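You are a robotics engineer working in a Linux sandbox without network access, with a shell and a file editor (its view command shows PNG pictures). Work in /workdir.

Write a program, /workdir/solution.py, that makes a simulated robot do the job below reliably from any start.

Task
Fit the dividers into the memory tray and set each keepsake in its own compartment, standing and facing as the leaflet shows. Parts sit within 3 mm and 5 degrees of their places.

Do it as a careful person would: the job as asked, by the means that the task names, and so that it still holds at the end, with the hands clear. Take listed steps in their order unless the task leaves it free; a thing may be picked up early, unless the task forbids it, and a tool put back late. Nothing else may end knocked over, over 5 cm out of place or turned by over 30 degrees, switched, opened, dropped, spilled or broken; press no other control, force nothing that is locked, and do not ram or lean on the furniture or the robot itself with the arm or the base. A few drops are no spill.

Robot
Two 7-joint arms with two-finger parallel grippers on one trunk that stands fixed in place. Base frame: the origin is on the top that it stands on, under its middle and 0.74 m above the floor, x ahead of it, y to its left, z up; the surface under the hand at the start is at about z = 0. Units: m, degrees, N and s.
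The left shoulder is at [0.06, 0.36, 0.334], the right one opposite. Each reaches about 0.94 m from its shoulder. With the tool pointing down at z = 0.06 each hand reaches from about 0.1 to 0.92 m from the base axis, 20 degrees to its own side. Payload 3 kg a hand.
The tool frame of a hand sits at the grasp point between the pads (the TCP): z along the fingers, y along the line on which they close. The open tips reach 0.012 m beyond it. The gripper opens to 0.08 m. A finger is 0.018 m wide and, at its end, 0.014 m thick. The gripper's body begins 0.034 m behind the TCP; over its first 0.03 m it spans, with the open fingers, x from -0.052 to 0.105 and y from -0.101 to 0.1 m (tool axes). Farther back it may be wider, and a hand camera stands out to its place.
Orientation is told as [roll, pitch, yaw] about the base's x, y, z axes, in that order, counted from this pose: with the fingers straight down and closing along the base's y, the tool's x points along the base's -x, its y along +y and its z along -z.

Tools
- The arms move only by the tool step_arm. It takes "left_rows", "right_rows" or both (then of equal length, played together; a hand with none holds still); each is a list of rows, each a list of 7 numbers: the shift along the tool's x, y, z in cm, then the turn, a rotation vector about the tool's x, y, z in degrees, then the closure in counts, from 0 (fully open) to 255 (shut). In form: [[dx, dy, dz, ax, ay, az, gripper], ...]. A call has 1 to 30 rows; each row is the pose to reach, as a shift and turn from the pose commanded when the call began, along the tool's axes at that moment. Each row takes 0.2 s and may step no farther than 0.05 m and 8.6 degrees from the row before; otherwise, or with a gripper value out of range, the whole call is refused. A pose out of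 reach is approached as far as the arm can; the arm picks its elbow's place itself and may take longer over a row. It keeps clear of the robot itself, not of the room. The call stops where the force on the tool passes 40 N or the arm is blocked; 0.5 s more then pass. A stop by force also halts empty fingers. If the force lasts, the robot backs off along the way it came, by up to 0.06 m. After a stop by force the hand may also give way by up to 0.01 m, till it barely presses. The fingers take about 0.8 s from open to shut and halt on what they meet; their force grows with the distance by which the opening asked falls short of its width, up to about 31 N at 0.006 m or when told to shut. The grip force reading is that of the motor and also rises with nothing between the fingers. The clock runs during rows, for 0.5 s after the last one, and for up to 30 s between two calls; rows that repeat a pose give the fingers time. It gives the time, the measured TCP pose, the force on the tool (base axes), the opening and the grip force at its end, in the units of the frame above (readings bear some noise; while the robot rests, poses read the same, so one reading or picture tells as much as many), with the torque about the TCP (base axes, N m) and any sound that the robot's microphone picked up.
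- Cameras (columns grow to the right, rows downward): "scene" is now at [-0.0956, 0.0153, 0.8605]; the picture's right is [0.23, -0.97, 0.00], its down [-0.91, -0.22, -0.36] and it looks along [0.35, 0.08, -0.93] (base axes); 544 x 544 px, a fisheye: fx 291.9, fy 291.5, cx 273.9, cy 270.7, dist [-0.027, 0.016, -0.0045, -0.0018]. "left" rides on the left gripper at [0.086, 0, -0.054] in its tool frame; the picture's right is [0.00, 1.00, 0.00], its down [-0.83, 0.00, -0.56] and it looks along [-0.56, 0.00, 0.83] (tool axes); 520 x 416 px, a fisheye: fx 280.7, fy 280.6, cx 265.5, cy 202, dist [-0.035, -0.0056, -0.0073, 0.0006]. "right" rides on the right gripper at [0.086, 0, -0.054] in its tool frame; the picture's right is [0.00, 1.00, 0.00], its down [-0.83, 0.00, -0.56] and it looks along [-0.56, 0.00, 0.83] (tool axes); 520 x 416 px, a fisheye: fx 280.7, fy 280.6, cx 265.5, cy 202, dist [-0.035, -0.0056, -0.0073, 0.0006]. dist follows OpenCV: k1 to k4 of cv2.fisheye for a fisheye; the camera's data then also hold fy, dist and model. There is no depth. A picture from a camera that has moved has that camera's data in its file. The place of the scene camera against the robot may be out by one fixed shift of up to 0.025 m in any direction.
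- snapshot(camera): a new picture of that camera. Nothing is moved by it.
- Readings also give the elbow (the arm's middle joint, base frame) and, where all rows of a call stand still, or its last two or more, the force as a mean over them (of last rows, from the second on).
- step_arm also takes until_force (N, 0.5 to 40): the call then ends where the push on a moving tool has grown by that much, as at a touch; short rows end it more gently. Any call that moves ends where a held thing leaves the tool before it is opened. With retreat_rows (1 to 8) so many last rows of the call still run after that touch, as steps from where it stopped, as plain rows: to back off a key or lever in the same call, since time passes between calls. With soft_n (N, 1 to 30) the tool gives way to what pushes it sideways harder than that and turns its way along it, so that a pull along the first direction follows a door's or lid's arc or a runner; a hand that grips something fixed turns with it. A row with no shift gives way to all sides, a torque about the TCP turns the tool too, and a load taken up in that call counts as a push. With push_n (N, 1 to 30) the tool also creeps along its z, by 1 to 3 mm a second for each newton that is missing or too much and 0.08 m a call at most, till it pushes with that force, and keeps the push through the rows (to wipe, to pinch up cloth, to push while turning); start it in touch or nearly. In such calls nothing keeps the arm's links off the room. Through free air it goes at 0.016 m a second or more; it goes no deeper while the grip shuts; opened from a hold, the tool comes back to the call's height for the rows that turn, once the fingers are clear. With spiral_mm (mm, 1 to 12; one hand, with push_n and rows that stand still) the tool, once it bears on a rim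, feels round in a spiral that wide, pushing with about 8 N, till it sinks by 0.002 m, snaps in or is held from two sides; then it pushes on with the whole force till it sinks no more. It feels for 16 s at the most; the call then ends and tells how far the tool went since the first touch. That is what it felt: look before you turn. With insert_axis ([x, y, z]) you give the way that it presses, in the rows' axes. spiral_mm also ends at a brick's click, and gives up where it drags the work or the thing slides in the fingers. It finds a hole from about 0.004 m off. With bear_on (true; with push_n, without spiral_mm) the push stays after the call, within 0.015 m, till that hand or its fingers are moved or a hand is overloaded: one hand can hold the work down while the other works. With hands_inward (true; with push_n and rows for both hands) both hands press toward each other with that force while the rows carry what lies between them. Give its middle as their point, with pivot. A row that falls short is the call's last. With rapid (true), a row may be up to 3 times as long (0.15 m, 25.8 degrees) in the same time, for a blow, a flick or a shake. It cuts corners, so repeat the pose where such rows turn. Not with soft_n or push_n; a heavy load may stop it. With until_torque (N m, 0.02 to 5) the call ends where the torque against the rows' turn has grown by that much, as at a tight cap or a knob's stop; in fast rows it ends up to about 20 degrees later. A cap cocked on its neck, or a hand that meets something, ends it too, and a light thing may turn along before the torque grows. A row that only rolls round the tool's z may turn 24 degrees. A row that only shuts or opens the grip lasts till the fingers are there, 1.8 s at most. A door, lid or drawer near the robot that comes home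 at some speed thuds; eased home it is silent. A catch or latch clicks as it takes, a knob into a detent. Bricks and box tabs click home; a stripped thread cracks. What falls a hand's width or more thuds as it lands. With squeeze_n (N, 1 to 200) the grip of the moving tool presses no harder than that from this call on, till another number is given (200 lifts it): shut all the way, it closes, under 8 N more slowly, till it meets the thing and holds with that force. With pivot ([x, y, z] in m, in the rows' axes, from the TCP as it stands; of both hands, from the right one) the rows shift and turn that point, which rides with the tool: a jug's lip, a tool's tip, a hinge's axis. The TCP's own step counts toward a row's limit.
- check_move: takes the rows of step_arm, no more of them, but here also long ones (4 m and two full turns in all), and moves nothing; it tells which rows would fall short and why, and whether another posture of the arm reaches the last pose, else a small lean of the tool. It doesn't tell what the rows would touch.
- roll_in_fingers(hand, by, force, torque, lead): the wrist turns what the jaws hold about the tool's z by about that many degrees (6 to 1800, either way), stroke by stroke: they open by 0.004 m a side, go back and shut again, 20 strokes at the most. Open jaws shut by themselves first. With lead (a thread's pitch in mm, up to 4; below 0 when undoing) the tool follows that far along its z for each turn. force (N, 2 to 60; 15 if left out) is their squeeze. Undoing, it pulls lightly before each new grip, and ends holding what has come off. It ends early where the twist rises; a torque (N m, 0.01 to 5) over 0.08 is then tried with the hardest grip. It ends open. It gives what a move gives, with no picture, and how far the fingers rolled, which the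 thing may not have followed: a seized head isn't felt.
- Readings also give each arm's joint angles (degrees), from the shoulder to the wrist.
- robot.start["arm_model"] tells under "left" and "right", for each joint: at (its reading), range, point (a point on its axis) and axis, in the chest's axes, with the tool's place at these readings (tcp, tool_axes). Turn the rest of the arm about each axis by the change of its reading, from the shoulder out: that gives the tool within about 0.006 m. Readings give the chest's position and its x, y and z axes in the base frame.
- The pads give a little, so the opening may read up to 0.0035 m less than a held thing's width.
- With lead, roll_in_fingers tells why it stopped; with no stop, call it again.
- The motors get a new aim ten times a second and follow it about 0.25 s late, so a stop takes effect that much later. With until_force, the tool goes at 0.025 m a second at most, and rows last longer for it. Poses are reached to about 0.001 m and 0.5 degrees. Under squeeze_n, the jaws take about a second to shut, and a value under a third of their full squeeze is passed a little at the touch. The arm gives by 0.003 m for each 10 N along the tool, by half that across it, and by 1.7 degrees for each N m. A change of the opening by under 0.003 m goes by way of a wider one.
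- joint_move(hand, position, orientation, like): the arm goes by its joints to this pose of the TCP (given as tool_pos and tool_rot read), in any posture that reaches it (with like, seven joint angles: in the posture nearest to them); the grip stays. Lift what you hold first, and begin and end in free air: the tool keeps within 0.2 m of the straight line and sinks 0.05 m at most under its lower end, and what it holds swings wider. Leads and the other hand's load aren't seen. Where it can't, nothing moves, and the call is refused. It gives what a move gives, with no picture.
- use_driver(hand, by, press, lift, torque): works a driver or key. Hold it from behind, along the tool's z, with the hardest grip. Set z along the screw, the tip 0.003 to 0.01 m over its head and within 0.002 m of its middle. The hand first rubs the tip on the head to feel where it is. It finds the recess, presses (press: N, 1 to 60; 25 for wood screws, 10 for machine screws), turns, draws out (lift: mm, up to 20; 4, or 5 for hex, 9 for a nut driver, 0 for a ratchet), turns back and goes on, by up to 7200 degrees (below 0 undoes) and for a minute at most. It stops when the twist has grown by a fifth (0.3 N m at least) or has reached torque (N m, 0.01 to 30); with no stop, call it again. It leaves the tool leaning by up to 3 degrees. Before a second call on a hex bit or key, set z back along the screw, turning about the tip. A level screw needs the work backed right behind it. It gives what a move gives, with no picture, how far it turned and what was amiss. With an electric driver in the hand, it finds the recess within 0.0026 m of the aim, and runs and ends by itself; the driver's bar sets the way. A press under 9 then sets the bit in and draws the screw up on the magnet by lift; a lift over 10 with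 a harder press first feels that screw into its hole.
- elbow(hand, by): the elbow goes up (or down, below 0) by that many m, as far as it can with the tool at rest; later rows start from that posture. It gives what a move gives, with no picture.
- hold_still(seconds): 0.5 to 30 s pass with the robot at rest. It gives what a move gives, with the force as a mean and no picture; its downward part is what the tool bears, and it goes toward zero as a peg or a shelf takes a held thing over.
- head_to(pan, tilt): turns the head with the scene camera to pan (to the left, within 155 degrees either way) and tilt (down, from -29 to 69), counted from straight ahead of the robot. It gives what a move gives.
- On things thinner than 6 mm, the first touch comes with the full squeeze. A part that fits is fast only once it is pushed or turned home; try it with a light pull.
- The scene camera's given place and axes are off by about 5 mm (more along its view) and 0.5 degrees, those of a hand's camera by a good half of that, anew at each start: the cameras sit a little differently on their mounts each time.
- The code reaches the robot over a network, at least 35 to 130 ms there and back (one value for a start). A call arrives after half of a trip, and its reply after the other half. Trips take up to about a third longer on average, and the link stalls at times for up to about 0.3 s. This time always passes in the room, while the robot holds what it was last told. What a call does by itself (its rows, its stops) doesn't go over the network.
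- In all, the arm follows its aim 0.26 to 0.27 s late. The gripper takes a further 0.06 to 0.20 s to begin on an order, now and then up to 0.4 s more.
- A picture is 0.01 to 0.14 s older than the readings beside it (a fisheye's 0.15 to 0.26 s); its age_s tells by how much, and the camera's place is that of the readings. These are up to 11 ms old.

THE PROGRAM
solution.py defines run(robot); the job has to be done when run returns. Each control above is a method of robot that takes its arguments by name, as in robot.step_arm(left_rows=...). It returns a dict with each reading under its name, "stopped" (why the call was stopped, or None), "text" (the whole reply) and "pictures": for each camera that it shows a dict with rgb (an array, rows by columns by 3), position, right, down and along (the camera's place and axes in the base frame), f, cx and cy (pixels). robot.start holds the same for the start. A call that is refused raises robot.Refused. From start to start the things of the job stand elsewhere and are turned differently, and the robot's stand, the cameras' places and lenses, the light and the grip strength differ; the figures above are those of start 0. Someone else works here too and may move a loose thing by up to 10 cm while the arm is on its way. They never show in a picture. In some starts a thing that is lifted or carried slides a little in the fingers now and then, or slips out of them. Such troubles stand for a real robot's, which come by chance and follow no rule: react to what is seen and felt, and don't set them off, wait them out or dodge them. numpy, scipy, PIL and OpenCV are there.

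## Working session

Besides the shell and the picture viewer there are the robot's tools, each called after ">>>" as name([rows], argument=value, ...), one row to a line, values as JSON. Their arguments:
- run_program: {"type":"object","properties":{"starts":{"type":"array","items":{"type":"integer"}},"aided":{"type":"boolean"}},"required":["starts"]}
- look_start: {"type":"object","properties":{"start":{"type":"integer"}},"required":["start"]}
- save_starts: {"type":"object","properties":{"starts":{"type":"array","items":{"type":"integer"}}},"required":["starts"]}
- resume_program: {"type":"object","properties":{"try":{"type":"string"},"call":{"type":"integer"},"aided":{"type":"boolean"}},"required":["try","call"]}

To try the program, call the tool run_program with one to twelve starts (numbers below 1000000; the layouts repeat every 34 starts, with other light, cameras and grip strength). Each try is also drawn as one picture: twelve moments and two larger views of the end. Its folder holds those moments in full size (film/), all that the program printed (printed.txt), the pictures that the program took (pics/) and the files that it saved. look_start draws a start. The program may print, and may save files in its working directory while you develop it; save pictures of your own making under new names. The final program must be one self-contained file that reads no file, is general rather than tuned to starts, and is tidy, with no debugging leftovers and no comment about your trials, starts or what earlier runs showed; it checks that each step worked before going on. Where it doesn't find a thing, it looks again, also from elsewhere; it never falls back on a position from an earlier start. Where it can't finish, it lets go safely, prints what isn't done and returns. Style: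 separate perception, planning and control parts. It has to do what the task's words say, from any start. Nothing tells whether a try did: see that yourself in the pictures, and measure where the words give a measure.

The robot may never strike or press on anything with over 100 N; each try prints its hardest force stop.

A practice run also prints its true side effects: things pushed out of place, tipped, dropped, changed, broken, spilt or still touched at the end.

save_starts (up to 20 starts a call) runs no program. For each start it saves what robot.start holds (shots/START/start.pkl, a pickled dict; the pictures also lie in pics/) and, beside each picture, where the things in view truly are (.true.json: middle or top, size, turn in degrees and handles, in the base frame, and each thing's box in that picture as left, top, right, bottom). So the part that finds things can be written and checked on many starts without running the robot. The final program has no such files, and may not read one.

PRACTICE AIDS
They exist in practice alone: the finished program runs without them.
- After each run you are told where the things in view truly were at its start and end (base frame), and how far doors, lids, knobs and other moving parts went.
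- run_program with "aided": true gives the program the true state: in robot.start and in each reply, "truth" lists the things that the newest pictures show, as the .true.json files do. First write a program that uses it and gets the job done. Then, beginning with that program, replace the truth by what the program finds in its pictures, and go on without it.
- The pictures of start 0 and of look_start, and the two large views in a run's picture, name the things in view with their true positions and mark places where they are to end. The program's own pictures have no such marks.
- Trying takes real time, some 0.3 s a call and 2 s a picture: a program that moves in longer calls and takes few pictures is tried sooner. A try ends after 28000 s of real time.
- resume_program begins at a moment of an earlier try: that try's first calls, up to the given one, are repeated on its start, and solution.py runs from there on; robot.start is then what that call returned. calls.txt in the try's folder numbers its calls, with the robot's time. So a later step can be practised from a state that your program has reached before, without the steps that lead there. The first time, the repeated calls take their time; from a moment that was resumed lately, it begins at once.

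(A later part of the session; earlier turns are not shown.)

```bash
cd /workdir; sed -n 1,290p src/c_perception.py
```

```text
# ======================================================================================
# Perception
# ======================================================================================

CAMERA_PLACE = np.array([0.086, 0.0, -0.054])   # of a hand camera, in the tool frame
CAMERA_AXIS = np.array([-0.56, 0.0, 0.83])
COLOURS = np.array(list(PAINTS.values()), np.float32)
DARK = 10      # added to colours, so that the grain in dark places doesn't count as a hue
MISFIT = 5.0   # the cost of a colour that a paint does not explain at all

# Spreads (shift in m, turn in rad) that a fit allows about the axes of a frame.
SLIDE_ON_TABLE = np.array([0.02, 0.02, 0, 0, 0, 0.3])
SLIDE_IN_SPACE = np.array([0.02, 0.02, 0.006, 0, 0, 0.02])
SLIDE_IN_FINGERS = np.array([0.0015, 0.0002, 0.004, 0, 0.08, 0.02])
GRIPPING = np.array([0.0003, 0.0005, 0, 0, 0, 0.02])
SLIDE_IN_SLOTS = np.array([0.0004, 0.0004, 0.006, 0, 0.04, 0.003])
SETTLING = np.array([0.0002, 0.0002, 0.0005, 0, 0.005, 0.006])
MOUNT_SPREAD = np.array([0.003, 0.003, 0.004, 0.006, 0.006, 0.006])

# What each open finger hides, for the finger on either side.
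FINGER_OUTLINES = {
    side: Solid(("hidden", box((-10, 10), (-1.5 * side, 15.5 * side), (-14, 13))),
                ("hidden", np.vstack([box((-11, 11), (4 * side, 16 * side), (-8,)),
                                      box((-13, 13), (8 * side, 34 * side), (-26, -40))])), spacing=20)
    for side in (-1, 1)}


@dataclass
class Table:
    """The mat's extent."""
    low: np.ndarray = field(default_factory=lambda: np.array([-0.1, -1.0]))
    high: np.ndarray = field(default_factory=lambda: np.array([1.0, 1.0]))

    def holds(self, points, margin=0.0):
        flat = np.asarray(points)[..., :2]
        return np.all((flat > self.low + margin) & (flat < self.high - margin), axis=-1)

    def points(self, spacing):
        ticks = (np.arange(low + spacing, high - spacing / 2, spacing) for low, high in zip(self.low, self.high))
        return np.array(list(product(*ticks, [0.0])))


@dataclass
class Camera:
    """What has been learnt about one camera."""
    mount_error: np.ndarray = field(default_factory=lambda: np.eye(4))
    shift: np.ndarray = field(default_factory=lambda: np.zeros(3))
    tint: np.ndarray = field(default_factory=lambda: np.ones(3))


class View:
    """One picture, with the camera's geometry and what the robot hides in it."""

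    def __init__(self, picture, camera, table, balls, tool=None, opening=0.0):
        self.rgb = picture["rgb"].astype(np.float32)
        self.camera, self.table, self.balls, self.tool = camera, table, balls, tool
        self.focal = np.array([picture["f"], picture["fy"]])
        self.middle = np.array([picture["cx"], picture["cy"]])
        self.distortion = np.array(picture["dist"])
        axes = np.column_stack([picture[name] for name in ("right", "down", "along")])
        place = picture["position"] if tool is None else apply(tool, CAMERA_PLACE)
        self.given = pose(place, Rotation.from_matrix(axes).as_matrix())
        self.screens = [(STAND, np.eye(4))]
        if tool is not None:
            self.screens += [(outline, tool @ pose((0, side * opening / 2, 0)))
                             for side, outline in FINGER_OUTLINES.items()]
        self.light = self._measure_light()

    @property
    def frame(self):
        return pose(self.camera.shift) @ self.given @ self.camera.mount_error

    @property
    def origin(self):
        return self.frame[:3, 3]

    def _measure_light(self):
        """The light at each pixel, as told by the mat round it."""
        stride = int(np.clip(0.005 * self.focal[0] / self.origin[2], 2, 8))
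        pixels, seen = self.grid(stride), self.rgb[::stride, ::stride]
        red, green, blue = np.moveaxis(seen, -1, 0)
        mat = (blue < 250) & (blue > 1.25 * red) & (green > 1.08 * red) & (blue > 1.05 * green)
        mat &= (self.usable(pixels) & self.table.holds(self.ground(pixels))).reshape(mat.shape)
        if mat.sum() > 150:
            self.camera.tint = np.median(seen[mat], axis=0) / COLOURS[MAT]
        weight = mat[..., None].astype(np.float32).repeat(3, axis=-1)
        nearby = ((cv2.GaussianBlur(weight * seen, (0, 0), 8) + 0.02 * self.camera.tint * COLOURS[MAT])
                  / (cv2.GaussianBlur(weight, (0, 0), 8) + 0.02))
        even = cv2.medianBlur(np.where(weight > 0, seen, nearby).round().astype(np.uint8), 17)
        return cv2.resize(even, self.rgb.shape[1::-1]).clip(1) / COLOURS[MAT]

    def _stretch(self, angle):
        return 1 + np.polyval([*self.distortion[::-1], 0], angle ** 2)

    def pixel_size(self, point):
        return np.linalg.norm(point - self.origin) / self.focal[0]

    def grid(self, stride):
        rows, columns = np.mgrid[0:self.rgb.shape[0]:stride, 0:self.rgb.shape[1]:stride]
        return np.column_stack([columns.ravel(), rows.ravel()]).astype(float)

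    def project(self, points, frame=None):
        local = apply(inverse(self.frame if frame is None else frame), points)
        across = np.hypot(local[..., 0], local[..., 1]) + 1e-12
        angle = np.minimum(np.arctan2(across, local[..., 2]), 1.3)
        return local[..., :2] * (angle * self._stretch(angle) / across)[..., None] * self.focal + self.middle

    def rays(self, pixels):
        flat = (pixels - self.middle) / self.focal
        angle = radius = np.minimum(np.linalg.norm(flat, axis=-1, keepdims=True), 1.2)
        for _ in range(5):
            angle = radius / self._stretch(angle)
        return np.concatenate([unit(flat) * np.sin(angle), np.cos(angle)], axis=-1) @ self.frame[:3, :3].T

    def ground(self, pixels, height=0.0):
        """Where the pixels' rays come down to a height."""
        rays = self.rays(pixels)
        return self.origin + rays * (height - self.origin[2]) / np.minimum(rays[..., 2:], -1e-3)

    def usable(self, pixels):
        """Which pixels lie in the picture and are not hidden by the robot's body."""
        size = np.array(self.rgb.shape[1::-1])
        good = np.all((pixels > 2) & (pixels < size - 3), axis=-1)
        good &= np.linalg.norm((pixels - self.middle) / self.focal, axis=-1) < 0.93
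        rays = self.rays(pixels)
        if self.tool is not None:
            local = rays @ self.tool[:3, :3]
            good &= np.degrees(np.arctan2(-local[:, 0], local[:, 2])) < 70
        offsets = self.balls[:, :3] - self.origin
        along = rays @ offsets.T
        inside = (offsets ** 2).sum(axis=1) - along ** 2 < self.balls[:, 3] ** 2
        return good & ~np.any(inside & (along > 0), axis=1)

    def colours(self, pixels):
        flat = pixels.reshape(-1, 2).astype(np.float32)
        rows = np.resize(flat, (len(flat) // 1024 + 1, 1024, 2))
        values = cv2.remap(self.rgb, rows, None, cv2.INTER_LINEAR, borderMode=cv2.BORDER_REPLICATE)
        return values.reshape(-1, 3)[:len(flat)].reshape(*pixels.shape[:-1], 3)

    def trace(self, pixels, scene):
        """Distance, paint and normal of what the pixels should show of (solid, pose) pairs."""
        rays, ground = self.rays(pixels), self.ground(pixels)
        depth = np.linalg.norm(ground - self.origin, axis=1)
        paint = np.where(self.table.holds(ground), MAT, HIDDEN)
        normal = np.tile([0.0, 0.0, 1.0], (len(rays), 1))
        for solid, frame in [*scene, *self.screens]:
            distance, face = solid.cast(apply(inverse(frame), self.origin), rays @ frame[:3, :3])
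            nearer = distance < depth
            depth[nearer], paint[nearer] = distance[nearer], solid.paints[face[nearer]]
            normal[nearer] = solid.planes[face[nearer], :3] @ frame[:3, :3].T
        return depth, paint, normal

    def paint_costs(self, pixels, paints=slice(None)):
        """How badly each paint, lit more or less, explains each pixel's colour."""
        colours = self.colours(pixels)
        columns, rows = np.clip(pixels.astype(int), 0, np.array(self.rgb.shape[1::-1]) - 1).T
        lit = COLOURS[paints] * self.light[rows, columns, None]
        weighted = lit * np.where(colours < 250, 1, 0.02)[:, None]
        gain = (np.einsum("npc,nc->np", weighted, colours) + 1) / (np.einsum("npc,npc->np", weighted, lit) + 1)
        hue = np.linalg.norm(colours[:, None] - np.minimum(gain[..., None] * lit, 255), axis=-1)
        hue /= 3 + 0.05 * np.linalg.norm(colours, axis=-1, keepdims=True)
        is_mat = np.arange(len(COLOURS))[paints] == MAT
        shade = np.where(is_mat, np.log(gain) / np.where(gain > 1, 0.18, 0.4), np.log(gain / 0.9) / 0.6)
        return np.minimum(((hue * np.where(is_mat, 1.8, 1)) ** 2 + shade ** 2) / 2, MISFIT)


class Patch:
    """The part of a view round a point, as evidence for each paint against the known scene."""

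    def __init__(self, view, centre, radius, grain, reach, scene):
        self.view, self.step = view, max(grain, 0.7 * view.pixel_size(centre))
        steepness = max(-unit(centre - view.origin)[2], 0.45)
        self.margin = int(np.ceil(reach / self.step))
        half = int(np.ceil(radius / steepness / self.step)) + self.margin
        self.size = 2 * half + 1
        ticks = np.arange(-half, half + 1) * self.step
        points = centre + np.stack(np.meshgrid(ticks, ticks, [0.0], indexing="ij"), axis=-1).reshape(-1, 3)
        pixels = view.project(points)
        self.rays = unit(points - view.origin)
        self.depth, behind, _ = view.trace(pixels, scene)
        costs = view.paint_costs(pixels)
        self.evidence = (costs[np.arange(len(costs)), behind][:, None] - costs).astype(np.float32)
        self.usable = view.usable(pixels) & (behind != HIDDEN)
        self.evidence[~self.usable] = 0

    def render(self, solid, frame):
        """The paint that the solid would show in each cell; -1 where it doesn't show."""
        distance, face = solid.cast(apply(inverse(frame), self.view.origin), self.rays @ frame[:3, :3])
        return np.where(distance < self.depth + 1e-5, solid.paints[face], -1), np.isfinite(distance)

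    def judge(self, solid, frame):
        paint, outline = self.render(solid, frame)
        cells = np.flatnonzero((paint >= 0) & self.usable)
        total = float(self.evidence[cells, paint[cells]].sum())
        return Sighting(frame, total * self.step ** 2, total / max(len(cells), 1),
                        len(cells) / max(outline.sum(), 1))

    def slide(self, solid, frame):
        """The best sighting of the solid when it is shifted over the table."""
        shape, inner = (self.size, self.size), slice(self.margin, self.size - self.margin)
        paint = self.render(solid, frame)[0].reshape(shape)[inner, inner]
        scores = np.zeros((2 * self.margin + 1,) * 2, np.float32)
        for index in np.unique(paint[paint >= 0]):
            scores += cv2.matchTemplate(self.evidence[:, index].reshape(shape),
                                        (paint == index).astype(np.float32), cv2.TM_CCORR)
        cell = np.array(np.unravel_index(scores.argmax(), scores.shape)) - self.margin
        return scores.max(), pose((*cell * self.step, 0)) @ frame

    def best(self, solid, frames):
        _, frame = max((self.slide(solid, frame) for frame in frames), key=lambda found: found[0])
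        return self.judge(solid, frame)


@dataclass
class Sighting:
    pose: np.ndarray
    evidence: float      # summed over the area
    clarity: float       # evidence for each cell, up to MISFIT
    visible: float       # the share of the thing that is in sight
    edge_share: float = 0.0   # the share of its edges that lie where they should


def hue_of(colours):
    logs = np.log(colours + DARK)
    return logs - logs.mean(axis=-1, keepdims=True)


class Outline:
    """The edges of a solid that a view should show, and what should lie on either side of each."""

    def __init__(self, view, solid, frame, scene):
        points = apply(frame, solid.edge_points)
        pixels = view.project(points)
        along = unit(view.project(points + 1e-4 * solid.edge_tangents @ frame[:3, :3].T) - pixels)
        across = along[:, ::-1] * [1, -1]
        kept = np.flatnonzero(view.usable(pixels))
        probes = pixels[kept] + np.array([-1.0, 0.0, 1.0])[:, None, None] * across[kept]
        depth, paint, normal = (values.reshape(3, len(kept), *values.shape[1:])
                                for values in view.trace(probes.reshape(-1, 2), [(solid, frame), *scene]))
        looks = COLOURS[paint] * (0.6 + 0.4 * normal[..., 2:])
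        flush = (np.sum(normal[0] * normal[2], axis=1) > 0.99) & (np.abs(depth[0] - depth[2]) < 3 * MM)
        creased = (normal[::2, :, 2].max(axis=0) > 0.5) & (np.sum(normal[0] * normal[2], axis=1) < 0.5)
        gap = depth - np.linalg.norm(points[kept] - view.origin, axis=1)
        shows = ((gap[1] > -0.5 * MM) & (np.abs(gap).min(axis=0) < 2 * MM) & np.all(paint != HIDDEN, axis=0)
                 & ((paint[0] != paint[2]) | creased))
        self.view, self.index = view, kept[shows]
        self.points, self.along, self.across = solid.edge_points[self.index], along[self.index], across[self.index]
        self.hues = hue_of(COLOURS[paint[::2, shows]] * view.camera.tint)
        self.contrast = np.log((looks[2] + DARK) / (looks[0] + DARK))[shows]
        self.reversed_weight = np.where(flush, 0, 0.6)[shows]   # shadows can reverse a step, but not a print's

    def _colours(self, pixels):
        return np.mean([self.view.colours(pixels + side * self.along) for side in (-0.8, 0.8)], axis=0)

    def likeness(self, pixels):
        """From 0 to 1, how much the picture looks like each edge at pixels given for it."""
        sides = np.array([self._colours(pixels + side * self.across) for side in (-1.3, 1.3)])
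        step = np.log((sides[1] + DARK) / (sides[0] + DARK))
        amiss = sum(np.sum((hue_of(colours) - hue) ** 2, axis=-1) for colours, hue in zip(sides, self.hues))
        sense = np.where(np.sum(step * self.contrast, axis=-1) > 0, 1, self.reversed_weight)
        size = np.linalg.norm(step, axis=-1)
        return size / (size + 0.3) * sense / np.sqrt(1 + amiss / 0.05)

    def support(self, frames):
        """The mean likeness of the edges for each of these poses of the solid."""
        return self.likeness(self.view.project(carried(frames, self.points))).sum(axis=-1) / max(len(self.index), 1)

    def match(self, frame, reach):
        """Looks across each edge; gives where it lies in the picture, and whether it was found."""
        pixels = self.view.project(apply(frame, self.points))
        offsets = np.arange(-np.ceil(reach) - 1, np.ceil(reach) + 1.1, 0.5)
        profile = self._colours(pixels + offsets[:, None, None] * self.across)
        slope = np.linalg.norm(profile[2:] - profile[:-2], axis=-1)
        before, peak, after, offsets = slope[:-2], slope[1:-1], slope[2:], offsets[2:-2, None]
        merit = (self.likeness(pixels + offsets[..., None] * self.across) * np.exp(-0.5 * (offsets / reach) ** 2)
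                 * ((peak >= before) & (peak > after) & (peak > 3)))
        exact = offsets + (before - after) / (4 * np.minimum(before - 2 * peak + after, -1e-6))
        shift = np.take_along_axis(exact, merit.argmax(axis=0)[None], axis=0)[0]
        return pixels + shift[:, None] * self.across, merit.max(axis=0) > 0.08


def twists(vectors):
    frames = np.tile(np.eye(4), (len(vectors), 1, 1))
    frames[:, :3, :3], frames[:, :3, 3] = Rotation.from_rotvec(vectors[:, 3:]).as_matrix(), vectors[:, :3]
    return frames


def vote(view, solid, frame, scene, spread, axes=np.eye(4), pivot=None):
    """The pose, within about the spread along the axes, whose edges the view supports best."""
    outline = Outline(view, solid, frame, scene)
```

```bash
cd /workdir; sed -n 290,560p src/c_perception.py
```

```text
    outline = Outline(view, solid, frame, scene)
    pivot = pose(apply(frame, solid.centre) if pivot is None else pivot, axes[:3, :3])
    random, best = np.random.default_rng(0), np.zeros((1, 6))
    for scale in (1, 0.3, 0.12):
        tried = np.vstack([best, best[np.arange(500) % len(best)] + scale * random.normal(size=(500, 6)) * (spread > 0)])
        frames = pivot @ twists(tried * spread) @ inverse(pivot) @ frame
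        order = np.argsort(0.004 * np.linalg.norm(tried, axis=1) - outline.support(frames))
        best = tried[order[:10]]
    return frames[order[0]]


def fit_edges(views, solid, frame, scene, spread=SLIDE_ON_TABLE, axes=np.eye(4),
              reaches=(6, 4, 2.5, 2), calibrate=False, bias=None):
    """Moves the solid, by about the spread along the axes, till its edges lie on the views'.

    With calibrate, the camera's mount is fitted too. The bias tells how many pixels off each
    edge is known to lie. Gives the pose and the share of edges that fit.
    """
    camera = views[0].camera
    pivot = pose(apply(frame, solid.centre), axes[:3, :3])
    spreads = np.concatenate([spread, MOUNT_SPREAD * calibrate])
    free = np.flatnonzero(spreads)
    bias = np.zeros(len(solid.edge_points)) if bias is None else bias

    def unpack(values):
        full = np.zeros(12)
        full[free] = values * spreads[free]
        mount = twist(full[6:]) if calibrate else camera.mount_error
        return pivot @ twist(full[:6]) @ inverse(pivot) @ frame, mount

    def residuals(values, matches):
        placed, mount = unpack(values)
        misses = []
        for outline, pixels, found in matches:
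            shown = outline.view.project(apply(placed, outline.points), pose(camera.shift) @ outline.view.given @ mount)
            misses.append((np.sum((shown - pixels) * outline.across, axis=1) + bias[outline.index])[found])
        return np.concatenate([*misses, values])

    values = np.zeros(len(free))
    for reach in reaches:
        placed, camera.mount_error = unpack(values)
        outlines = [Outline(view, solid, placed, scene) for view in views]
        matches = [(outline, *outline.match(placed, reach)) for outline in outlines]
        result = least_squares(residuals, values, args=(matches,), loss="cauchy", f_scale=reach / 4, max_nfev=15)
        values = result.x
    placed, camera.mount_error = unpack(values)
    sought = sum(len(outline.index) for outline in outlines)
    return placed, np.sum(np.abs(result.fun[:-len(free)]) < 1) / max(sought, 1)


def search(view, solid, frames, scene, reach):
    """The best sighting of the solid near any of these poses, which lie at one place."""
    return Patch(view, apply(frames[0], solid.centre), solid.radius, solid.grain, reach, scene).best(solid, frames)


def sharpen(view, solid, frame, scene):
    """Refines the pose of a standing solid by its edges."""
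    slack = max(1.5 * solid.grain, view.pixel_size(frame[:3, 3]))
    frame = vote(view, solid, frame, scene, np.array([slack, slack, 0, 0, 0, slack / solid.radius]))
    frame, share = fit_edges([view], solid, frame, scene, reaches=(3, 2, 2))
    sharp = Patch(view, apply(frame, solid.centre), solid.radius, solid.grain, 0, scene).judge(solid, frame)
    sharp.edge_share = share
    return sharp


class Held:
    """A part in the fingers. Its edges as they looked when it was gripped show how it has slid since."""

    def __init__(self, view, part, frame, hold, scene):
        self.solid, tool = part.solid, view.tool
        self.play = np.array([1, 0, 1, 1, 1, 0]) if part.is_divider else np.ones(6)
        along = (inverse(tool @ inverse(hold)) @ frame)[:3, 3] @ hold[:3, 0] * hold[:3, 0]
        frame = tool @ inverse(hold) @ pose(along)
        frame[2, 3] = part.pose[2, 3]
        if not part.is_divider:
            before = frame  # dbg
            frame = fit_edges([view], self.solid, frame, scene, GRIPPING, flat_pose(0, 0, yaw_of(tool)), (4, 2.5, 2))[0]
            print("  ref", ((frame - before)[:3, 3] @ tool[:3, :3] * 1000).round(1), round(wrap(yaw_of(frame) - yaw_of(before)), 1))  # dbg
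        self.pose = inverse(tool) @ frame
        self.first = self.pose  # dbg
        outline = Outline(view, self.solid, frame, scene)
        pixels, found = outline.match(frame, 2)
        misses = np.sum((pixels - view.project(apply(frame, outline.points))) * outline.across, axis=1)
        self.bias = np.zeros(len(self.solid.edge_points))
        self.bias[outline.index] = misses * found

    def measure(self, view, scene):
        """Brings the part's pose in the tool's frame up to date; tells whether it could be made out."""
        tool, solid, settling = view.tool, self.solid, SETTLING * self.play
        best = fit_edges([view], solid, tool @ self.pose, scene, settling, tool, (2, 2), bias=self.bias)
        shares = [round(best[1], 2)]  # dbg
        for scale in (1, 2.5, 1):
            voted = vote(view, solid, best[0], scene, scale * SLIDE_IN_FINGERS * self.play, tool, tool[:3, 3])
            slid = fit_edges([view], solid, voted, scene, 2 * settling, tool, (3, 2, 2), bias=self.bias)
            best = slid if slid[1] > best[1] + 0.06 else best
            shares.append(round(slid[1], 2))  # dbg
            if best[1] > 0.75:
                break
        self.pose = inverse(tool) @ best[0]
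        print("  held", ((apply(self.pose, solid.centre) - apply(self.first, solid.centre)) * 1000).round(1), rotation_vector(self.pose @ inverse(self.first)).round(1), *shares)  # dbg
        return best[1] > 0.3


def find_spots(view, scene, height=0.012):
    """The middles of spots on the table that are neither mat nor explained by the scene."""
    stride = 1 if view.tool is None else 2
    pixels, shape = view.grid(stride), view.rgb[::stride, ::stride].shape[:2]
    ground = view.ground(pixels, height)
    odd = view.table.holds(view.ground(pixels), 0.015) & (-view.rays(pixels)[:, 2] > 0.45)
    odd[odd] = view.paint_costs(pixels[odd], [MAT])[:, 0] > 0.7 * MISFIT
    known = np.zeros_like(odd)
    known[odd] = ~view.usable(pixels[odd]) | (view.trace(pixels[odd], scene)[1] != MAT)
    odd = odd.reshape(shape) & ~ndimage.binary_dilation(known.reshape(shape), iterations=2)
    labels, count = ndimage.label(ndimage.binary_opening(ndimage.binary_closing(odd), np.ones((2, 2))))
    spots = []
    for label in 1 + np.flatnonzero(np.bincount(labels.ravel(), minlength=count + 1)[1:] >= 12):
        points = ground[labels.ravel() == label]
        if len(points) * (stride * view.pixel_size(points.mean(axis=0))) ** 2 > 1.2e-4:
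            spots.append(points.mean(axis=0))
    return spots


def measure_table(view):
    """The extent of the mat in a picture from the head."""
    pixels = view.grid(2)
    shape = view.rgb[::2, ::2].shape[:2]
    mat = (view.paint_costs(pixels, [MAT])[:, 0] < 3) & view.usable(pixels)
    mat[mat] = view.trace(pixels[mat], [])[1] == MAT
    labels, _ = ndimage.label(ndimage.binary_opening(mat.reshape(shape)))
    areas = np.bincount(labels.ravel())
    points = view.ground(pixels[(labels.ravel() > 0) & (areas[labels.ravel()] > 150)])
    return Table(*np.percentile(points[:, :2], [0.1, 99.9], axis=0))


class Scene:
    """Where the things are believed to be, and the ways to find that out from a view."""

    def __init__(self):
        self.table = Table()
        self.tray, self.holder = Thing("tray", TRAY), Thing("holder", HOLDER, 180)
        self.leaflet = Thing("leaflet", LEAFLET)
        self.parts = leaflet_steps()

    def solids(self, *without):
        return [(thing.solid, thing.pose) for thing in (self.tray, self.holder, self.leaflet, *self.parts)
                if thing.pose is not None and thing not in without]

    def target(self, part):
        return self.tray.pose @ part.place

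    def loose(self):
        """The keepsakes that are not in their places yet."""
        return [part for part in self.parts if not part.fitted and not part.is_divider]

    def in_tray(self, point, margin=0.0):
        return np.all(np.abs(apply(inverse(self.tray.pose), point)[:2]) < TRAY.high[:2] - margin)

    def in_sight(self, view, points):
        """Which of these points on the table the view shows well."""
        pixels = view.project(points)
        depth, _, _ = view.trace(pixels, self.solids(*self.loose()))
        return (view.usable(pixels) & (depth > np.linalg.norm(points - view.origin, axis=1) - 0.04)
                & (-view.rays(pixels)[:, 2] > 0.5))

    def confirm(self, view, thing, reach):
        """Measures a thing near where it is believed to be; tells whether it is there."""
        others = self.solids(thing)
        yaws = [0] if thing.period == ROUND or thing.solid.radius > 0.08 else range(0, thing.period, 8)
        sighting = search(view, thing.solid, [thing.pose @ flat_pose(0, 0, yaw) for yaw in yaws], others, reach)
        sighting = sharpen(view, thing.solid, sighting.pose, others)
        print("  see", thing.name, (sighting.pose[:3, 3] * 1000).round(1), round(yaw_of(sighting.pose), 2), f"c{sighting.clarity:.1f} v{sighting.visible:.2f} e{sighting.edge_share:.2f}")  # dbg
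        if sighting.clarity > 0.3 and sighting.edge_share > 0.5:
            thing.pose = sighting.pose
            return True
        return False

    def follow_tray(self, view, *more):
        """Measures the tray afresh, and moves what is in it along; tells whether it is still about there."""
        others = [*self.solids(self.tray), *more]
        frame, share = fit_edges([view], TRAY, self.tray.pose, others, reaches=(4, 2.5, 2))
        if share < 0.7:
            found = sharpen(view, TRAY, search(view, TRAY, [self.tray.pose], others, 0.02).pose, others)
            frame, share = max((frame, share), (found.pose, found.edge_share), key=lambda fit: fit[1])
        print("  tray", (frame[:2, 3] * 1000).round(1), round(yaw_of(frame), 2), round(share, 2))  # dbg
        if share > 0.45:
            self.shift_tray(frame)
        return share > 0.45

    def shift_tray(self, frame):
        for part in self.parts:
            if part.pose is not None and self.in_tray(part.pose[:3, 3]):
                part.pose = frame @ inverse(self.tray.pose) @ part.pose
        self.tray.pose = frame

    def examine(self, view, part):
        """Measures a part that has been put in its place; gives the share of its edges that fit."""
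        others, frame = self.solids(part), part.turned_like(self.target(part), part.pose)
        spread = SLIDE_IN_SLOTS if part.is_divider else np.array([0.003, 0.003, 0, 0, 0, 0.07])
        voted = vote(view, part.solid, frame, others, spread, frame)
        part.pose, share = fit_edges([view], part.solid, voted, others, spread, frame, (3, 2, 2))
        return share

    def sweep(self, view, thing, centre, reach, yaws):
        """The best sighting of the thing, standing on the table within reach of a point."""
        others = self.solids(thing)
        sighting = search(view, thing.solid, [flat_pose(*centre[:2], yaw) for yaw in yaws], others, reach)
        x, y, yaw = *sighting.pose[:2, 3], yaw_of(sighting.pose)
        return search(view, thing.solid, [flat_pose(x, y, yaw + more) for more in range(-6, 7, 2)],
                      others, thing.solid.radius / 3)

    def find_furniture(self, view):
        """Finds the leaflet, the tray and the holder in a picture from the head."""
        for thing in (self.leaflet, self.tray, self.holder):
            thing.pose = None
        middle = (self.table.low + self.table.high) / 2
        tray = self.sweep(view, self.tray, middle, 0.5, range(0, 360, 8))
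        self.tray.pose = sharpen(view, TRAY, tray.pose, self.solids()).pose
        back = self.table.high[0] - LEAFLET.high[1]
        self.leaflet.pose = max((self.sweep(view, self.leaflet, (back, y), 0.1, (-100, -90, -80))
                                 for y in np.arange(self.table.low[1] + 0.25, self.table.high[1] - 0.1, 0.2)),
                                key=lambda sighting: sighting.evidence).pose
        holder = self.sweep(view, Thing("holder", LOADED_HOLDER), middle, 0.6, range(0, 180, 8))
        self.holder.pose = sharpen(view, LOADED_HOLDER, holder.pose, self.solids()).pose

    def find_dividers(self, view):
        """Tells the long dividers in the holder from the short ones."""
        def length_gain(seat):
            patch = Patch(view, apply(seat, LONG_DIVIDER.centre), 0.05, 0.0028, 0.09, self.solids(*dividers))
            return patch.judge(LONG_DIVIDER, seat).evidence - patch.judge(SHORT_DIVIDER, seat).evidence

        dividers = [part for part in self.parts if part.is_divider]
        seats = [self.holder.pose @ flat_pose(0, y * MM, 0, GROOVE_FLOOR * MM) for y in GROOVES]
        for divider, seat in zip(dividers, sorted(seats, key=length_gain, reverse=True)):
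            divider.pose = seat

    def align_head(self, view):
        """Corrects the place of the head's camera by the tray, as the hands have measured it."""
        for _ in range(2):
            seen = self.sweep(view, self.tray, self.tray.pose[:3, 3], 0.04, [yaw_of(self.tray.pose)]).pose
            seen, _ = fit_edges([view], TRAY, seen, self.solids(self.tray), SLIDE_IN_SPACE, reaches=(3, 2, 2))
            view.camera.shift += self.tray.pose[:3, 3] - seen[:3, 3]

    def survey(self, view):
        """Names the spots on the table, and so finds the loose keepsakes that the view shows."""
        loose = self.loose()
        others = self.solids(*loose)
        sightings = []
        for spot in find_spots(view, others):
            patch = Patch(view, spot, 0.034, 0.0019, 0.014, others)
            sightings.append([patch.best(part.solid, [flat_pose(*spot[:2], yaw) for yaw in range(0, part.period, 24)])
                              for part in loose])
        if sightings:
            evidence = np.array([[max(sighting.evidence, 0) for sighting in row] for row in sightings])
            for row, column in zip(*linear_sum_assignment(evidence, maximize=True)):
                sighting = sightings[row][column]
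                if sighting.clarity > 0.15 if view.tool is None else sighting.clarity > 0.6 and sighting.visible > 0.6:
                    loose[column].pose = sighting.pose
```

```bash
cd /workdir; cat src/e_control.py src/f_task.py
```

```text
# ======================================================================================
# Control
# ======================================================================================

class Setback(Exception):
    """A step didn't go as it should."""


class Slipped(Setback):
    """What the hand held has left it."""


JOINT_STRIDE = np.array([45, 35, 45, 45, 60, 60, 170])   # the most that one move by joints may cover
FINEST_SHIFT, FINEST_TURN = 1 * MM, 0.5                  # the steps in which the tool moves
SHUT = 255
EMPTY = 1.2 * MM   # shut fingers that are no wider hold nothing


class Arms:
    """Moves the robot and keeps its latest readings."""

    def __init__(self, robot):
        self.robot, self.readings = robot, dict(robot.start)
        self.closure = dict.fromkeys(HANDS, 0)
        self.aim = {hand: self.tool(hand) for hand in HANDS}   # the pose that rows count from
        self.carrying = set()

    def call(self, control, **arguments):
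        try:
            reply = getattr(self.robot, control)(**arguments)
        except self.robot.Refused as refusal:
            raise Setback(f"{control} was refused: {refusal}") from refusal
        self.readings.update(reply)
        return reply

    def tool(self, hand):
        axes = Rotation.from_euler("xyz", self.readings[f"{hand}_tool_rot"], degrees=True).as_matrix()
        return pose(self.readings[f"{hand}_tool_pos"], axes) @ DOWN

    def joints(self, hand):
        return np.array(self.readings[f"{hand}_joint angles"])

    def opening(self, hand):
        return self.readings[f"{hand}_grip_width"]

    def torque(self, hand):
        return np.array(self.readings[f"{hand}_moment"])

    def picture(self, camera):
        return self.call("snapshot", camera=camera)["pictures"][camera]

    def wait(self, seconds):
        self.call("hold_still", seconds=seconds)

    def _moved(self, hand, reply, aim):
        """Notes where a move ended, and that the fingers still hold their load; tells whether it was stopped."""
        stopped = bool(reply["stopped"])
        if stopped: print("   stop:", reply["stopped"][:110])  # dbg
        if stopped and hand in self.carrying:
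            self.wait(0.5)
        self.aim[hand] = self.tool(hand) if stopped else aim
        if hand in self.carrying and self.opening(hand) < EMPTY:
            self.carrying.remove(hand)
            raise Slipped("it slipped out of the fingers")
        return stopped

    def _rows(self, hand, poses):
        shifts = [inverse(self.aim[hand]) @ frame for frame in poses]
        return {f"{hand}_rows": [[*map(float, shift[:3, 3] * 100), *map(float, rotation_vector(shift)),
                                  self.closure[hand]] for shift in shifts]}

    def line(self, hand, target, step=0.03):
        """Poses along the straight way to the target."""
        shift = inverse(self.aim[hand]) @ target
        vector = np.array([*shift[:3, 3], *np.radians(rotation_vector(shift))])
        distance, angle = difference(self.aim[hand], target)
        count = int(np.clip(np.ceil(max(distance / step, angle / 7)), 1, 27))
        return [self.aim[hand] @ twist(vector * (k + 1) / count) for k in range(count)]

    def follow(self, hand, poses, **guards):
        """Goes through the poses; tells whether the tool was stopped on the way."""
        return self._moved(hand, self.call("step_arm", **self._rows(hand, poses), **guards), poses[-1])

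    def move(self, hand, target, step=0.03, **guards):
        return self.follow(hand, self.line(hand, target, step), **guards)

    def glide(self, hand, target, step=0.03):
        """Goes straight to a pose in free air and comes to rest."""
        if self.follow(hand, [*self.line(hand, target, step), target, target]):
            raise Setback("the hand was stopped in free air")

    def trim(self, hand, target, point=(0, 0, 0)):
        """Corrects the tool by whole steps, till a point of it is as near as can be to where the target has it."""
        miss = inverse(self.tool(hand)) @ target
        angles = FINEST_TURN * np.round(rotation_vector(miss) / FINEST_TURN)
        rotation = Rotation.from_rotvec(angles, degrees=True).as_matrix()
        shift = FINEST_SHIFT * np.round((apply(miss, point) - rotation @ point) / FINEST_SHIFT)
        if np.linalg.norm(shift) > 0.012 or np.linalg.norm(angles) > 5:
            raise Setback("the hand didn't get where it was sent")
        if angles.any() or shift.any():
            self.glide(hand, self.aim[hand] @ pose(shift, rotation))
        self.aim[hand] = target

    def settle(self, hand, target, point=(0, 0, 0)):
        self.glide(hand, target)
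        self.trim(hand, target, point)

    def can_reach(self, hand, target):
        reply = self.call("check_move", **self._rows(hand, self.line(hand, target)))
        return not any("fall short" in key for key in reply)

    def preset(self, hand, opening):
        """Sets the opening for the rows to come."""
        self.closure[hand] = int(round(SHUT * (1 - min(opening / FULL_OPENING, 1))))

    def release(self, hand, opening):
        self.carrying.discard(hand)
        self.preset(hand, opening)
        self.follow(hand, [self.aim[hand]])

    def grip(self, hand):
        """Shuts the fingers, and gives the width at which they halt."""
        self.release(hand, 0)
        if self.opening(hand) > EMPTY:
            self.carrying.add(hand)
        return self.opening(hand)

    def _stride(self, hand, joints):
        """Goes to a posture that is near: by the joints, or by rows where the robot declines that."""
        tools = tool_at(hand, np.linspace(self.joints(hand), joints, 28)[1:])
        angles = Rotation.from_matrix((tools[-1] @ DOWN)[:3, :3]).as_euler("xyz", degrees=True)
        try:
            reply = self.call("joint_move", hand=hand, position=tools[-1][:3, 3].tolist(),
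                              orientation=angles.tolist(), like=joints.tolist())
        except Setback:
            print("   joint_move refused", self.joints(hand), joints.round())  # dbg
            return self.follow(hand, tools)
        return self._moved(hand, reply, tools[-1])

    def travel(self, hand, path):
        """Goes through a list of postures."""
        for goal in path:
            start = self.joints(hand)
            strides = int(np.ceil(np.max(np.abs(goal - start) / JOINT_STRIDE)))
            for joints in np.linspace(start, goal, strides + 1)[1:]:
                stopped = self._stride(hand, joints)
                astray = ball_centres(link_frames(hand, self.joints(hand))) - ball_centres(link_frames(hand, joints))
                if stopped or np.linalg.norm(astray, axis=1).max() > 0.04:
                    self.aim[hand] = self.tool(hand)
                    raise Setback(f"the {hand} arm didn't get where it was sent")


class Pilot:
    """Takes the arms about on planned paths, and gets views from the cameras."""

    def __init__(self, arms, scene, planner):
        self.arms, self.scene, self.planner = arms, scene, planner
        self.cameras = {name: Camera() for name in ("scene", *HANDS)}

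    def look(self, name):
        picture = self.arms.picture(name)
        balls = body_balls({hand: self.arms.joints(hand) for hand in HANDS}, looking=name)
        hand = (self.arms.tool(name), self.arms.opening(name)) if name in HANDS else ()
        return View(picture, self.cameras[name], self.scene.table, balls, *hand)

    def travel(self, hand, joints, load=None):
        for tries_left in (2, 1, 0):
            space = Space(self.scene, hand, self.arms.joints(other(hand)), load)
            path = space.path(self.arms.joints(hand), joints, seed=tries_left)
            try:
                if path is None:
                    raise Setback(f"there is no clear way for the {hand} arm")
                return self.arms.travel(hand, path)
            except Setback as setback:
                print("   travel:", setback)  # dbg
                if isinstance(setback, Slipped) or not tries_left:
                    raise

    def park(self, hand):
        if np.abs(self.arms.joints(hand) - PARKED).max() > 5:
            self.travel(hand, PARKED)

    def go(self, hand, joints, tool, load=None):
        self.park(other(hand))
        self.travel(hand, joints, load)
        self.arms.glide(hand, tool)

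    def rise(self, hand):
        """Draws the hand up from among the things on the table."""
        tool = self.arms.tool(hand)
        height = HEADROOM + 0.04 - tool[2, 3]
        if height > 0:
            self.arms.aim[hand] = tool
            self.arms.move(hand, raised(tool, height), 0.006, until_force=15)

    def overview(self):
        for hand in HANDS:
            self.park(hand)
        return self.look("scene")

    def view_of(self, point, distance, yaws, hands, leans=(0,)):
        """A view of a point from the handiest of these hands and headings; None if there is none."""
        tools = [viewpoint(point, distance, yaw, lean) for yaw, lean in product(yaws, leans)]
        (_, tool, joints), hand = min(((self.planner.viewing(hand, tools, self.arms.joints(hand)), hand)
                                       for hand in hands), key=lambda option: option[0][0])
        if tool is None:
            return None
        self.go(hand, joints, tool)
        return self.look(hand)


# ======================================================================================
# The job
# ======================================================================================

ALL_ROUND = range(-180, 180, 30)


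class Lookout:
    """Finds things, by looking from wherever it takes."""

    def __init__(self, pilot):
        self.pilot, self.scene = pilot, pilot.scene

    def calibrate(self, hand):
        """Measures the tray and the mount of the hand's camera from several sides."""
        tray = self.scene.tray
        views = [self.pilot.view_of(apply(tray.pose, np.array([x, y, RIM]) * MM), 0.24,
                                    range(heading - 60, heading + 61, 20), [hand], [lean])
                 for x, y, heading, lean in ((60, 45, -70, 0), (-60, 45, 0, -25), (-60, -45, 70, 0), (60, -45, 0, 0))]
        views = [view for view in views if view]
        seen = self.scene.sweep(views[0], tray, tray.pose[:3, 3], 0.05, [yaw_of(tray.pose)])
        tray.pose, share = fit_edges(views, TRAY, seen.pose, self.scene.solids(tray),
                                     reaches=(9, 6, 4, 2.5, 2), calibrate=True)
        print(hand, len(views), "calibrated", round(share, 2), tray.pose[:2, 3], round(yaw_of(tray.pose), 2), views[0].camera.mount_error[:3, 3] * 1000, rotation_vector(views[0].camera.mount_error))  # dbg

    def take_stock(self):
        scene = self.scene
        self.pilot.arms.call("head_to", pan=0, tilt=69)
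        view = self.pilot.overview()
        scene.table = view.table = measure_table(view)
        scene.find_furniture(view)
        for hand in HANDS:
            self.calibrate(hand)
        scene.align_head(view)
        scene.table = view.table = measure_table(view)
        measured = scene.tray.pose
        scene.find_furniture(view)
        scene.tray.pose = measured
        scene.find_dividers(view)
        scene.survey(view)

    def find(self, part):
        """Looks for a part from the head, and then with the hands wherever the head can't see."""
        view = self.pilot.overview()
        self.scene.survey(view)
        unseen = self.scene.table.points(0.03)
        unseen = unseen[~self.scene.in_sight(view, unseen)]
        while part.pose is None and len(unseen):
            point = unseen[np.linalg.norm(unseen - WORK_CENTRE, axis=1).argmin()]
            view = self.pilot.view_of(point, 0.25, ALL_ROUND, HANDS, (0, 25))
            done = np.linalg.norm(unseen - point, axis=1) < 0.04
            if view:
                self.scene.survey(view)
                done |= self.scene.in_sight(view, unseen)
            unseen = unseen[~done]
        if part.pose is None:
            raise Setback("it is nowhere to be seen")


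class Fitter:
    """Carries out one transfer: picks the part up, and sets it down or fits it."""

    def __init__(self, pilot, move):
        self.pilot, self.arms, self.scene, self.planner = pilot, pilot.arms, pilot.scene, pilot.planner
        self.move, self.part, self.hand = move, move.part, move.hand
        self.held = None

    def _aim_at_part(self, reach, leeway):
        """Looks at the part; gives its pose if it lies as planned, within the leeway."""
        part, planned = self.part, self.move.pick.frame
        view = self.pilot.look(self.hand)
        if not self.scene.confirm(view, part, reach):
            part.pose = None
            self.scene.survey(view)
            raise Setback("it isn't where it was")
        frame = part.turned_like(part.pose, planned)
        distance, angle = difference(frame, planned)
        if distance > leeway or angle > 25:
            raise Setback("it has been moved")
        return frame

    def pick(self):
        move, hand, arms = self.move, self.hand, self.arms
        arms.preset(hand, move.pick.opening)
        self.pilot.go(hand, move.pick.joints, move.pick.hover)
        frame = self._aim_at_part(0.025, 0.025)
        height = self.planner.gate_height(self.part, frame, move.hold)
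        self._check_reach(frame @ move.hold)
        arms.glide(hand, raised(frame @ move.hold, height))
        frame = self._aim_at_part(0.004, 0.03)
        tool = frame @ move.hold
        arms.settle(hand, raised(tool, height))
        if arms.move(hand, tool, 0.005, until_force=6):
            raise Setback("the fingers met something on the way down")
        width = arms.grip(hand)
        print("  gripped", width, move.grip.width, ((inverse(tool) @ arms.tool(hand))[:3, 3] * 1000).round(1))  # dbg
        if width < EMPTY or abs(width - move.grip.width * MM) > 0.006:
            arms.release(hand, move.pick.opening)
            raise Setback("the fingers didn't close on it")
        self.held = Held(self.pilot.look(hand), self.part, frame, move.hold, self.scene.solids(self.part))
        self.part.pose = None
        arms.move(hand, raised(tool, height), 0.005)
        arms.glide(hand, move.pick.hover)

    def _check_reach(self, tool):
        if not self.arms.can_reach(self.hand, tool):
            self.planner.refused.append((self.hand, tool))
            raise Setback("the arm can't reach there")

    def _sight(self):
        """Measures the part in the fingers and the tray under it; gives the pose that the part is to take."""
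        part, scene, move = self.part, self.scene, self.move
        view = self.pilot.look(self.hand)
        if move.final and not scene.follow_tray(view, (part.solid, view.tool @ self.held.pose)):
            raise Setback("the tray isn't where it was")
        if not self.held.measure(view, scene.solids()):
            raise Setback("it can't be made out in the fingers")
        seat = scene.target(part) if move.final else move.place.frame
        return part.turned_like(seat, view.tool @ self.held.pose)

    def place(self):
        move, part, hand, arms = self.move, self.part, self.hand, self.arms
        self.pilot.go(hand, move.place.joints, move.place.hover, load_of(part.solid, self.held.pose))
        seat = self._sight()
        self._check_reach(raised(seat @ inverse(self.held.pose), move.place.lift))
        seat = self._insert(seat) if part.is_divider and move.final else self._lower(seat)
        arms.release(hand, move.place.opening)
        print("  released", arms.opening(hand))  # dbg
        part.pose = seat
        arms.move(hand, raised(arms.aim[hand], self.planner.gate_height(part, seat, move.hold)), 0.005)
        arms.glide(hand, move.place.hover)

    def _lower(self, seat):
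        """Brings the part down over its seat, as far as the fingers have room."""
        move, part, hand, arms = self.move, self.part, self.hand, self.arms
        arms.glide(hand, raised(seat @ inverse(self.held.pose), (RIM - FLOOR + 8) * MM))
        for _ in range(2):
            seat = self._sight()
            tool = seat @ inverse(self.held.pose)
            lift, _ = self.planner.release_lift(part, tool, move.place.opening)
            if lift is None:
                raise Setback("there is no room to let go")
            over = raised(tool, max(lift, 0.004))
            if arms.move(hand, over, 0.004, until_force=6):
                raise Setback("it met something on the way down")
            arms.trim(hand, over, self.held.pose[:3, 3])
        stopped = lift < 0.004 and arms.move(hand, raised(tool, lift if lift else -0.002), 0.001, until_force=4)
        print("  down", round(lift, 4), stopped, ((inverse(seat) @ arms.tool(hand) @ self.held.pose)[:3, 3] * 1000).round(1))  # dbg
        return seat

    def _insert(self, seat):
        """Lets a divider into its slots, one end after the other, and slides it home."""
        arms, hand, half = self.arms, self.hand, self.part.solid.high[0]
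        clear, entered, lead = RIM - FLOOR + 4, RIM - FLOOR - 4, 8
        sides = [[0, 0.9, -0.9, 1.8, -1.8] for _ in range(2)]   # how far aside to try each end, mm

        def tool_for(near, far, along=0.0):
            ends = np.array([(along - half / MM, sides[0][0], near), (along + half / MM, sides[1][0], far)]) * MM
            _, aside, up = np.degrees(unit(ends[1] - ends[0]))
            return seat @ pose(ends.mean(axis=0), turn("z", aside) @ turn("y", -up)) @ inverse(self.held.pose)

        def report(tag):  # dbg
            now = inverse(seat) @ arms.tool(hand) @ self.held.pose  # dbg
            ends = apply(now, [(-half, 0, 0), (half, 0, 0)]) - [(-half, 0, 0), (half, 0, 0)]  # dbg
            print("  ", tag, (ends * 1000).round(1).ravel(), (np.array(arms.readings[hand + "_force"]) @ seat[:3, :3]).round(1), (arms.torque(hand) @ seat[:3, :3]).round(2))  # dbg

        def enters(end, start, goal):
            arms.settle(hand, start, apply(self.held.pose, ((2 * end - 1) * half, 0, 0)))
            report("over")  # dbg
            stopped = arms.move(hand, goal, 0.001, until_force=8)
            report("in")  # dbg
            if stopped or abs(arms.torque(hand) @ seat[:3, 1]) > 0.1:
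                sides[end].pop(0)
                arms.move(hand, raised(arms.aim[hand], 0.015), 0.003)
                return False
            return True

        while all(sides):
            arms.glide(hand, tool_for(clear + 2, clear + 2 + lead))
            seat = self._sight()
            if (enters(0, tool_for(clear, clear + lead, 1), tool_for(entered, entered + lead, 1))
                    and enters(1, tool_for(entered, entered + lead), tool_for(entered, entered))):
                break
        else:
            raise Setback("it doesn't find its slots")
        for along, aside in ((0, 0), (1, 0), (-1, 0), (0, 1), (0, -1)):
            aside = pose(seat[:3, :3] @ (along * MM, aside * MM, 0))
            arms.move(hand, aside @ tool_for(-3, -3), 0.0015, until_force=8)
            report("home")  # dbg
            height = (inverse(seat) @ arms.tool(hand) @ self.held.pose)[2, 3]
            if height < 0.004:
                break
            arms.move(hand, aside @ raised(tool_for(0, 0), min(height + 0.003, entered * MM)), 0.002)
        return seat


class Job:
    """The leaflet's steps, each checked before the next."""

    def __init__(self, robot):
        self.arms, self.scene = Arms(robot), Scene()
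        self.planner = Planner(self.scene)
        self.pilot = Pilot(self.arms, self.scene, self.planner)
        self.lookout = Lookout(self.pilot)

    def check(self, part, hand):
        scene, heading = self.scene, yaw_of(self.arms.tool(hand) @ DOWN)
        if part.is_divider:
            view = self.pilot.view_of(apply(part.pose, part.solid.centre), 0.24,
                                      [heading + more for more in (-55, -40, 40, 55)], [hand])
        else:
            view = self.pilot.look(hand)
        scene.follow_tray(view)
        share = scene.examine(view, part)
        error = inverse(scene.target(part)) @ part.turned_like(part.pose, scene.target(part))
        print("  error", (error[:3, 3] * 1000).round(1), rotation_vector(error).round(1), round(share, 2))  # dbg
        part.fitted = True
        if part.is_divider:
            part.pose = scene.target(part)

    def advance(self, part):
        """Makes one move toward getting the part into its place."""
        if part.pose is None:
            self.lookout.find(part)
        move = self.planner.next_move(part)
        if move is None:
            raise Setback("no hand can get at it")
        print(move.part.name, move.hand, round(move.cost, 1), move.final, move.grip, round(tilt_of(move.hold @ DOWN)))  # dbg
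        fitter = Fitter(self.pilot, move)
        try:
            fitter.pick()
            fitter.place()
        except Setback as setback:
            print("SETBACK", type(setback).__name__, setback)  # dbg
            if isinstance(setback, Slipped) or move.hand in self.arms.carrying:
                self.arms.wait(1)
                self.pilot.look(move.hand)
                self.arms.release(move.hand, move.pick.opening)
                self.pilot.rise(move.hand)
                self.pilot.look(move.hand)
            self.pilot.rise(move.hand)
            return
        if move.final:
            self.check(move.part, move.hand)

    def run(self):
        self.lookout.take_stock()
        for part in self.scene.parts:
            for _ in range(5):
                if part.fitted:
                    break
                try:
                    self.advance(part)
                except Setback as setback:
                    print("GIVEUP", part.name, setback)  # dbg
                    break
        self.pilot.overview()
        print("not done:", [part.name for part in self.scene.parts if not part.fitted])


def run(robot):
    Job(robot).run()
```

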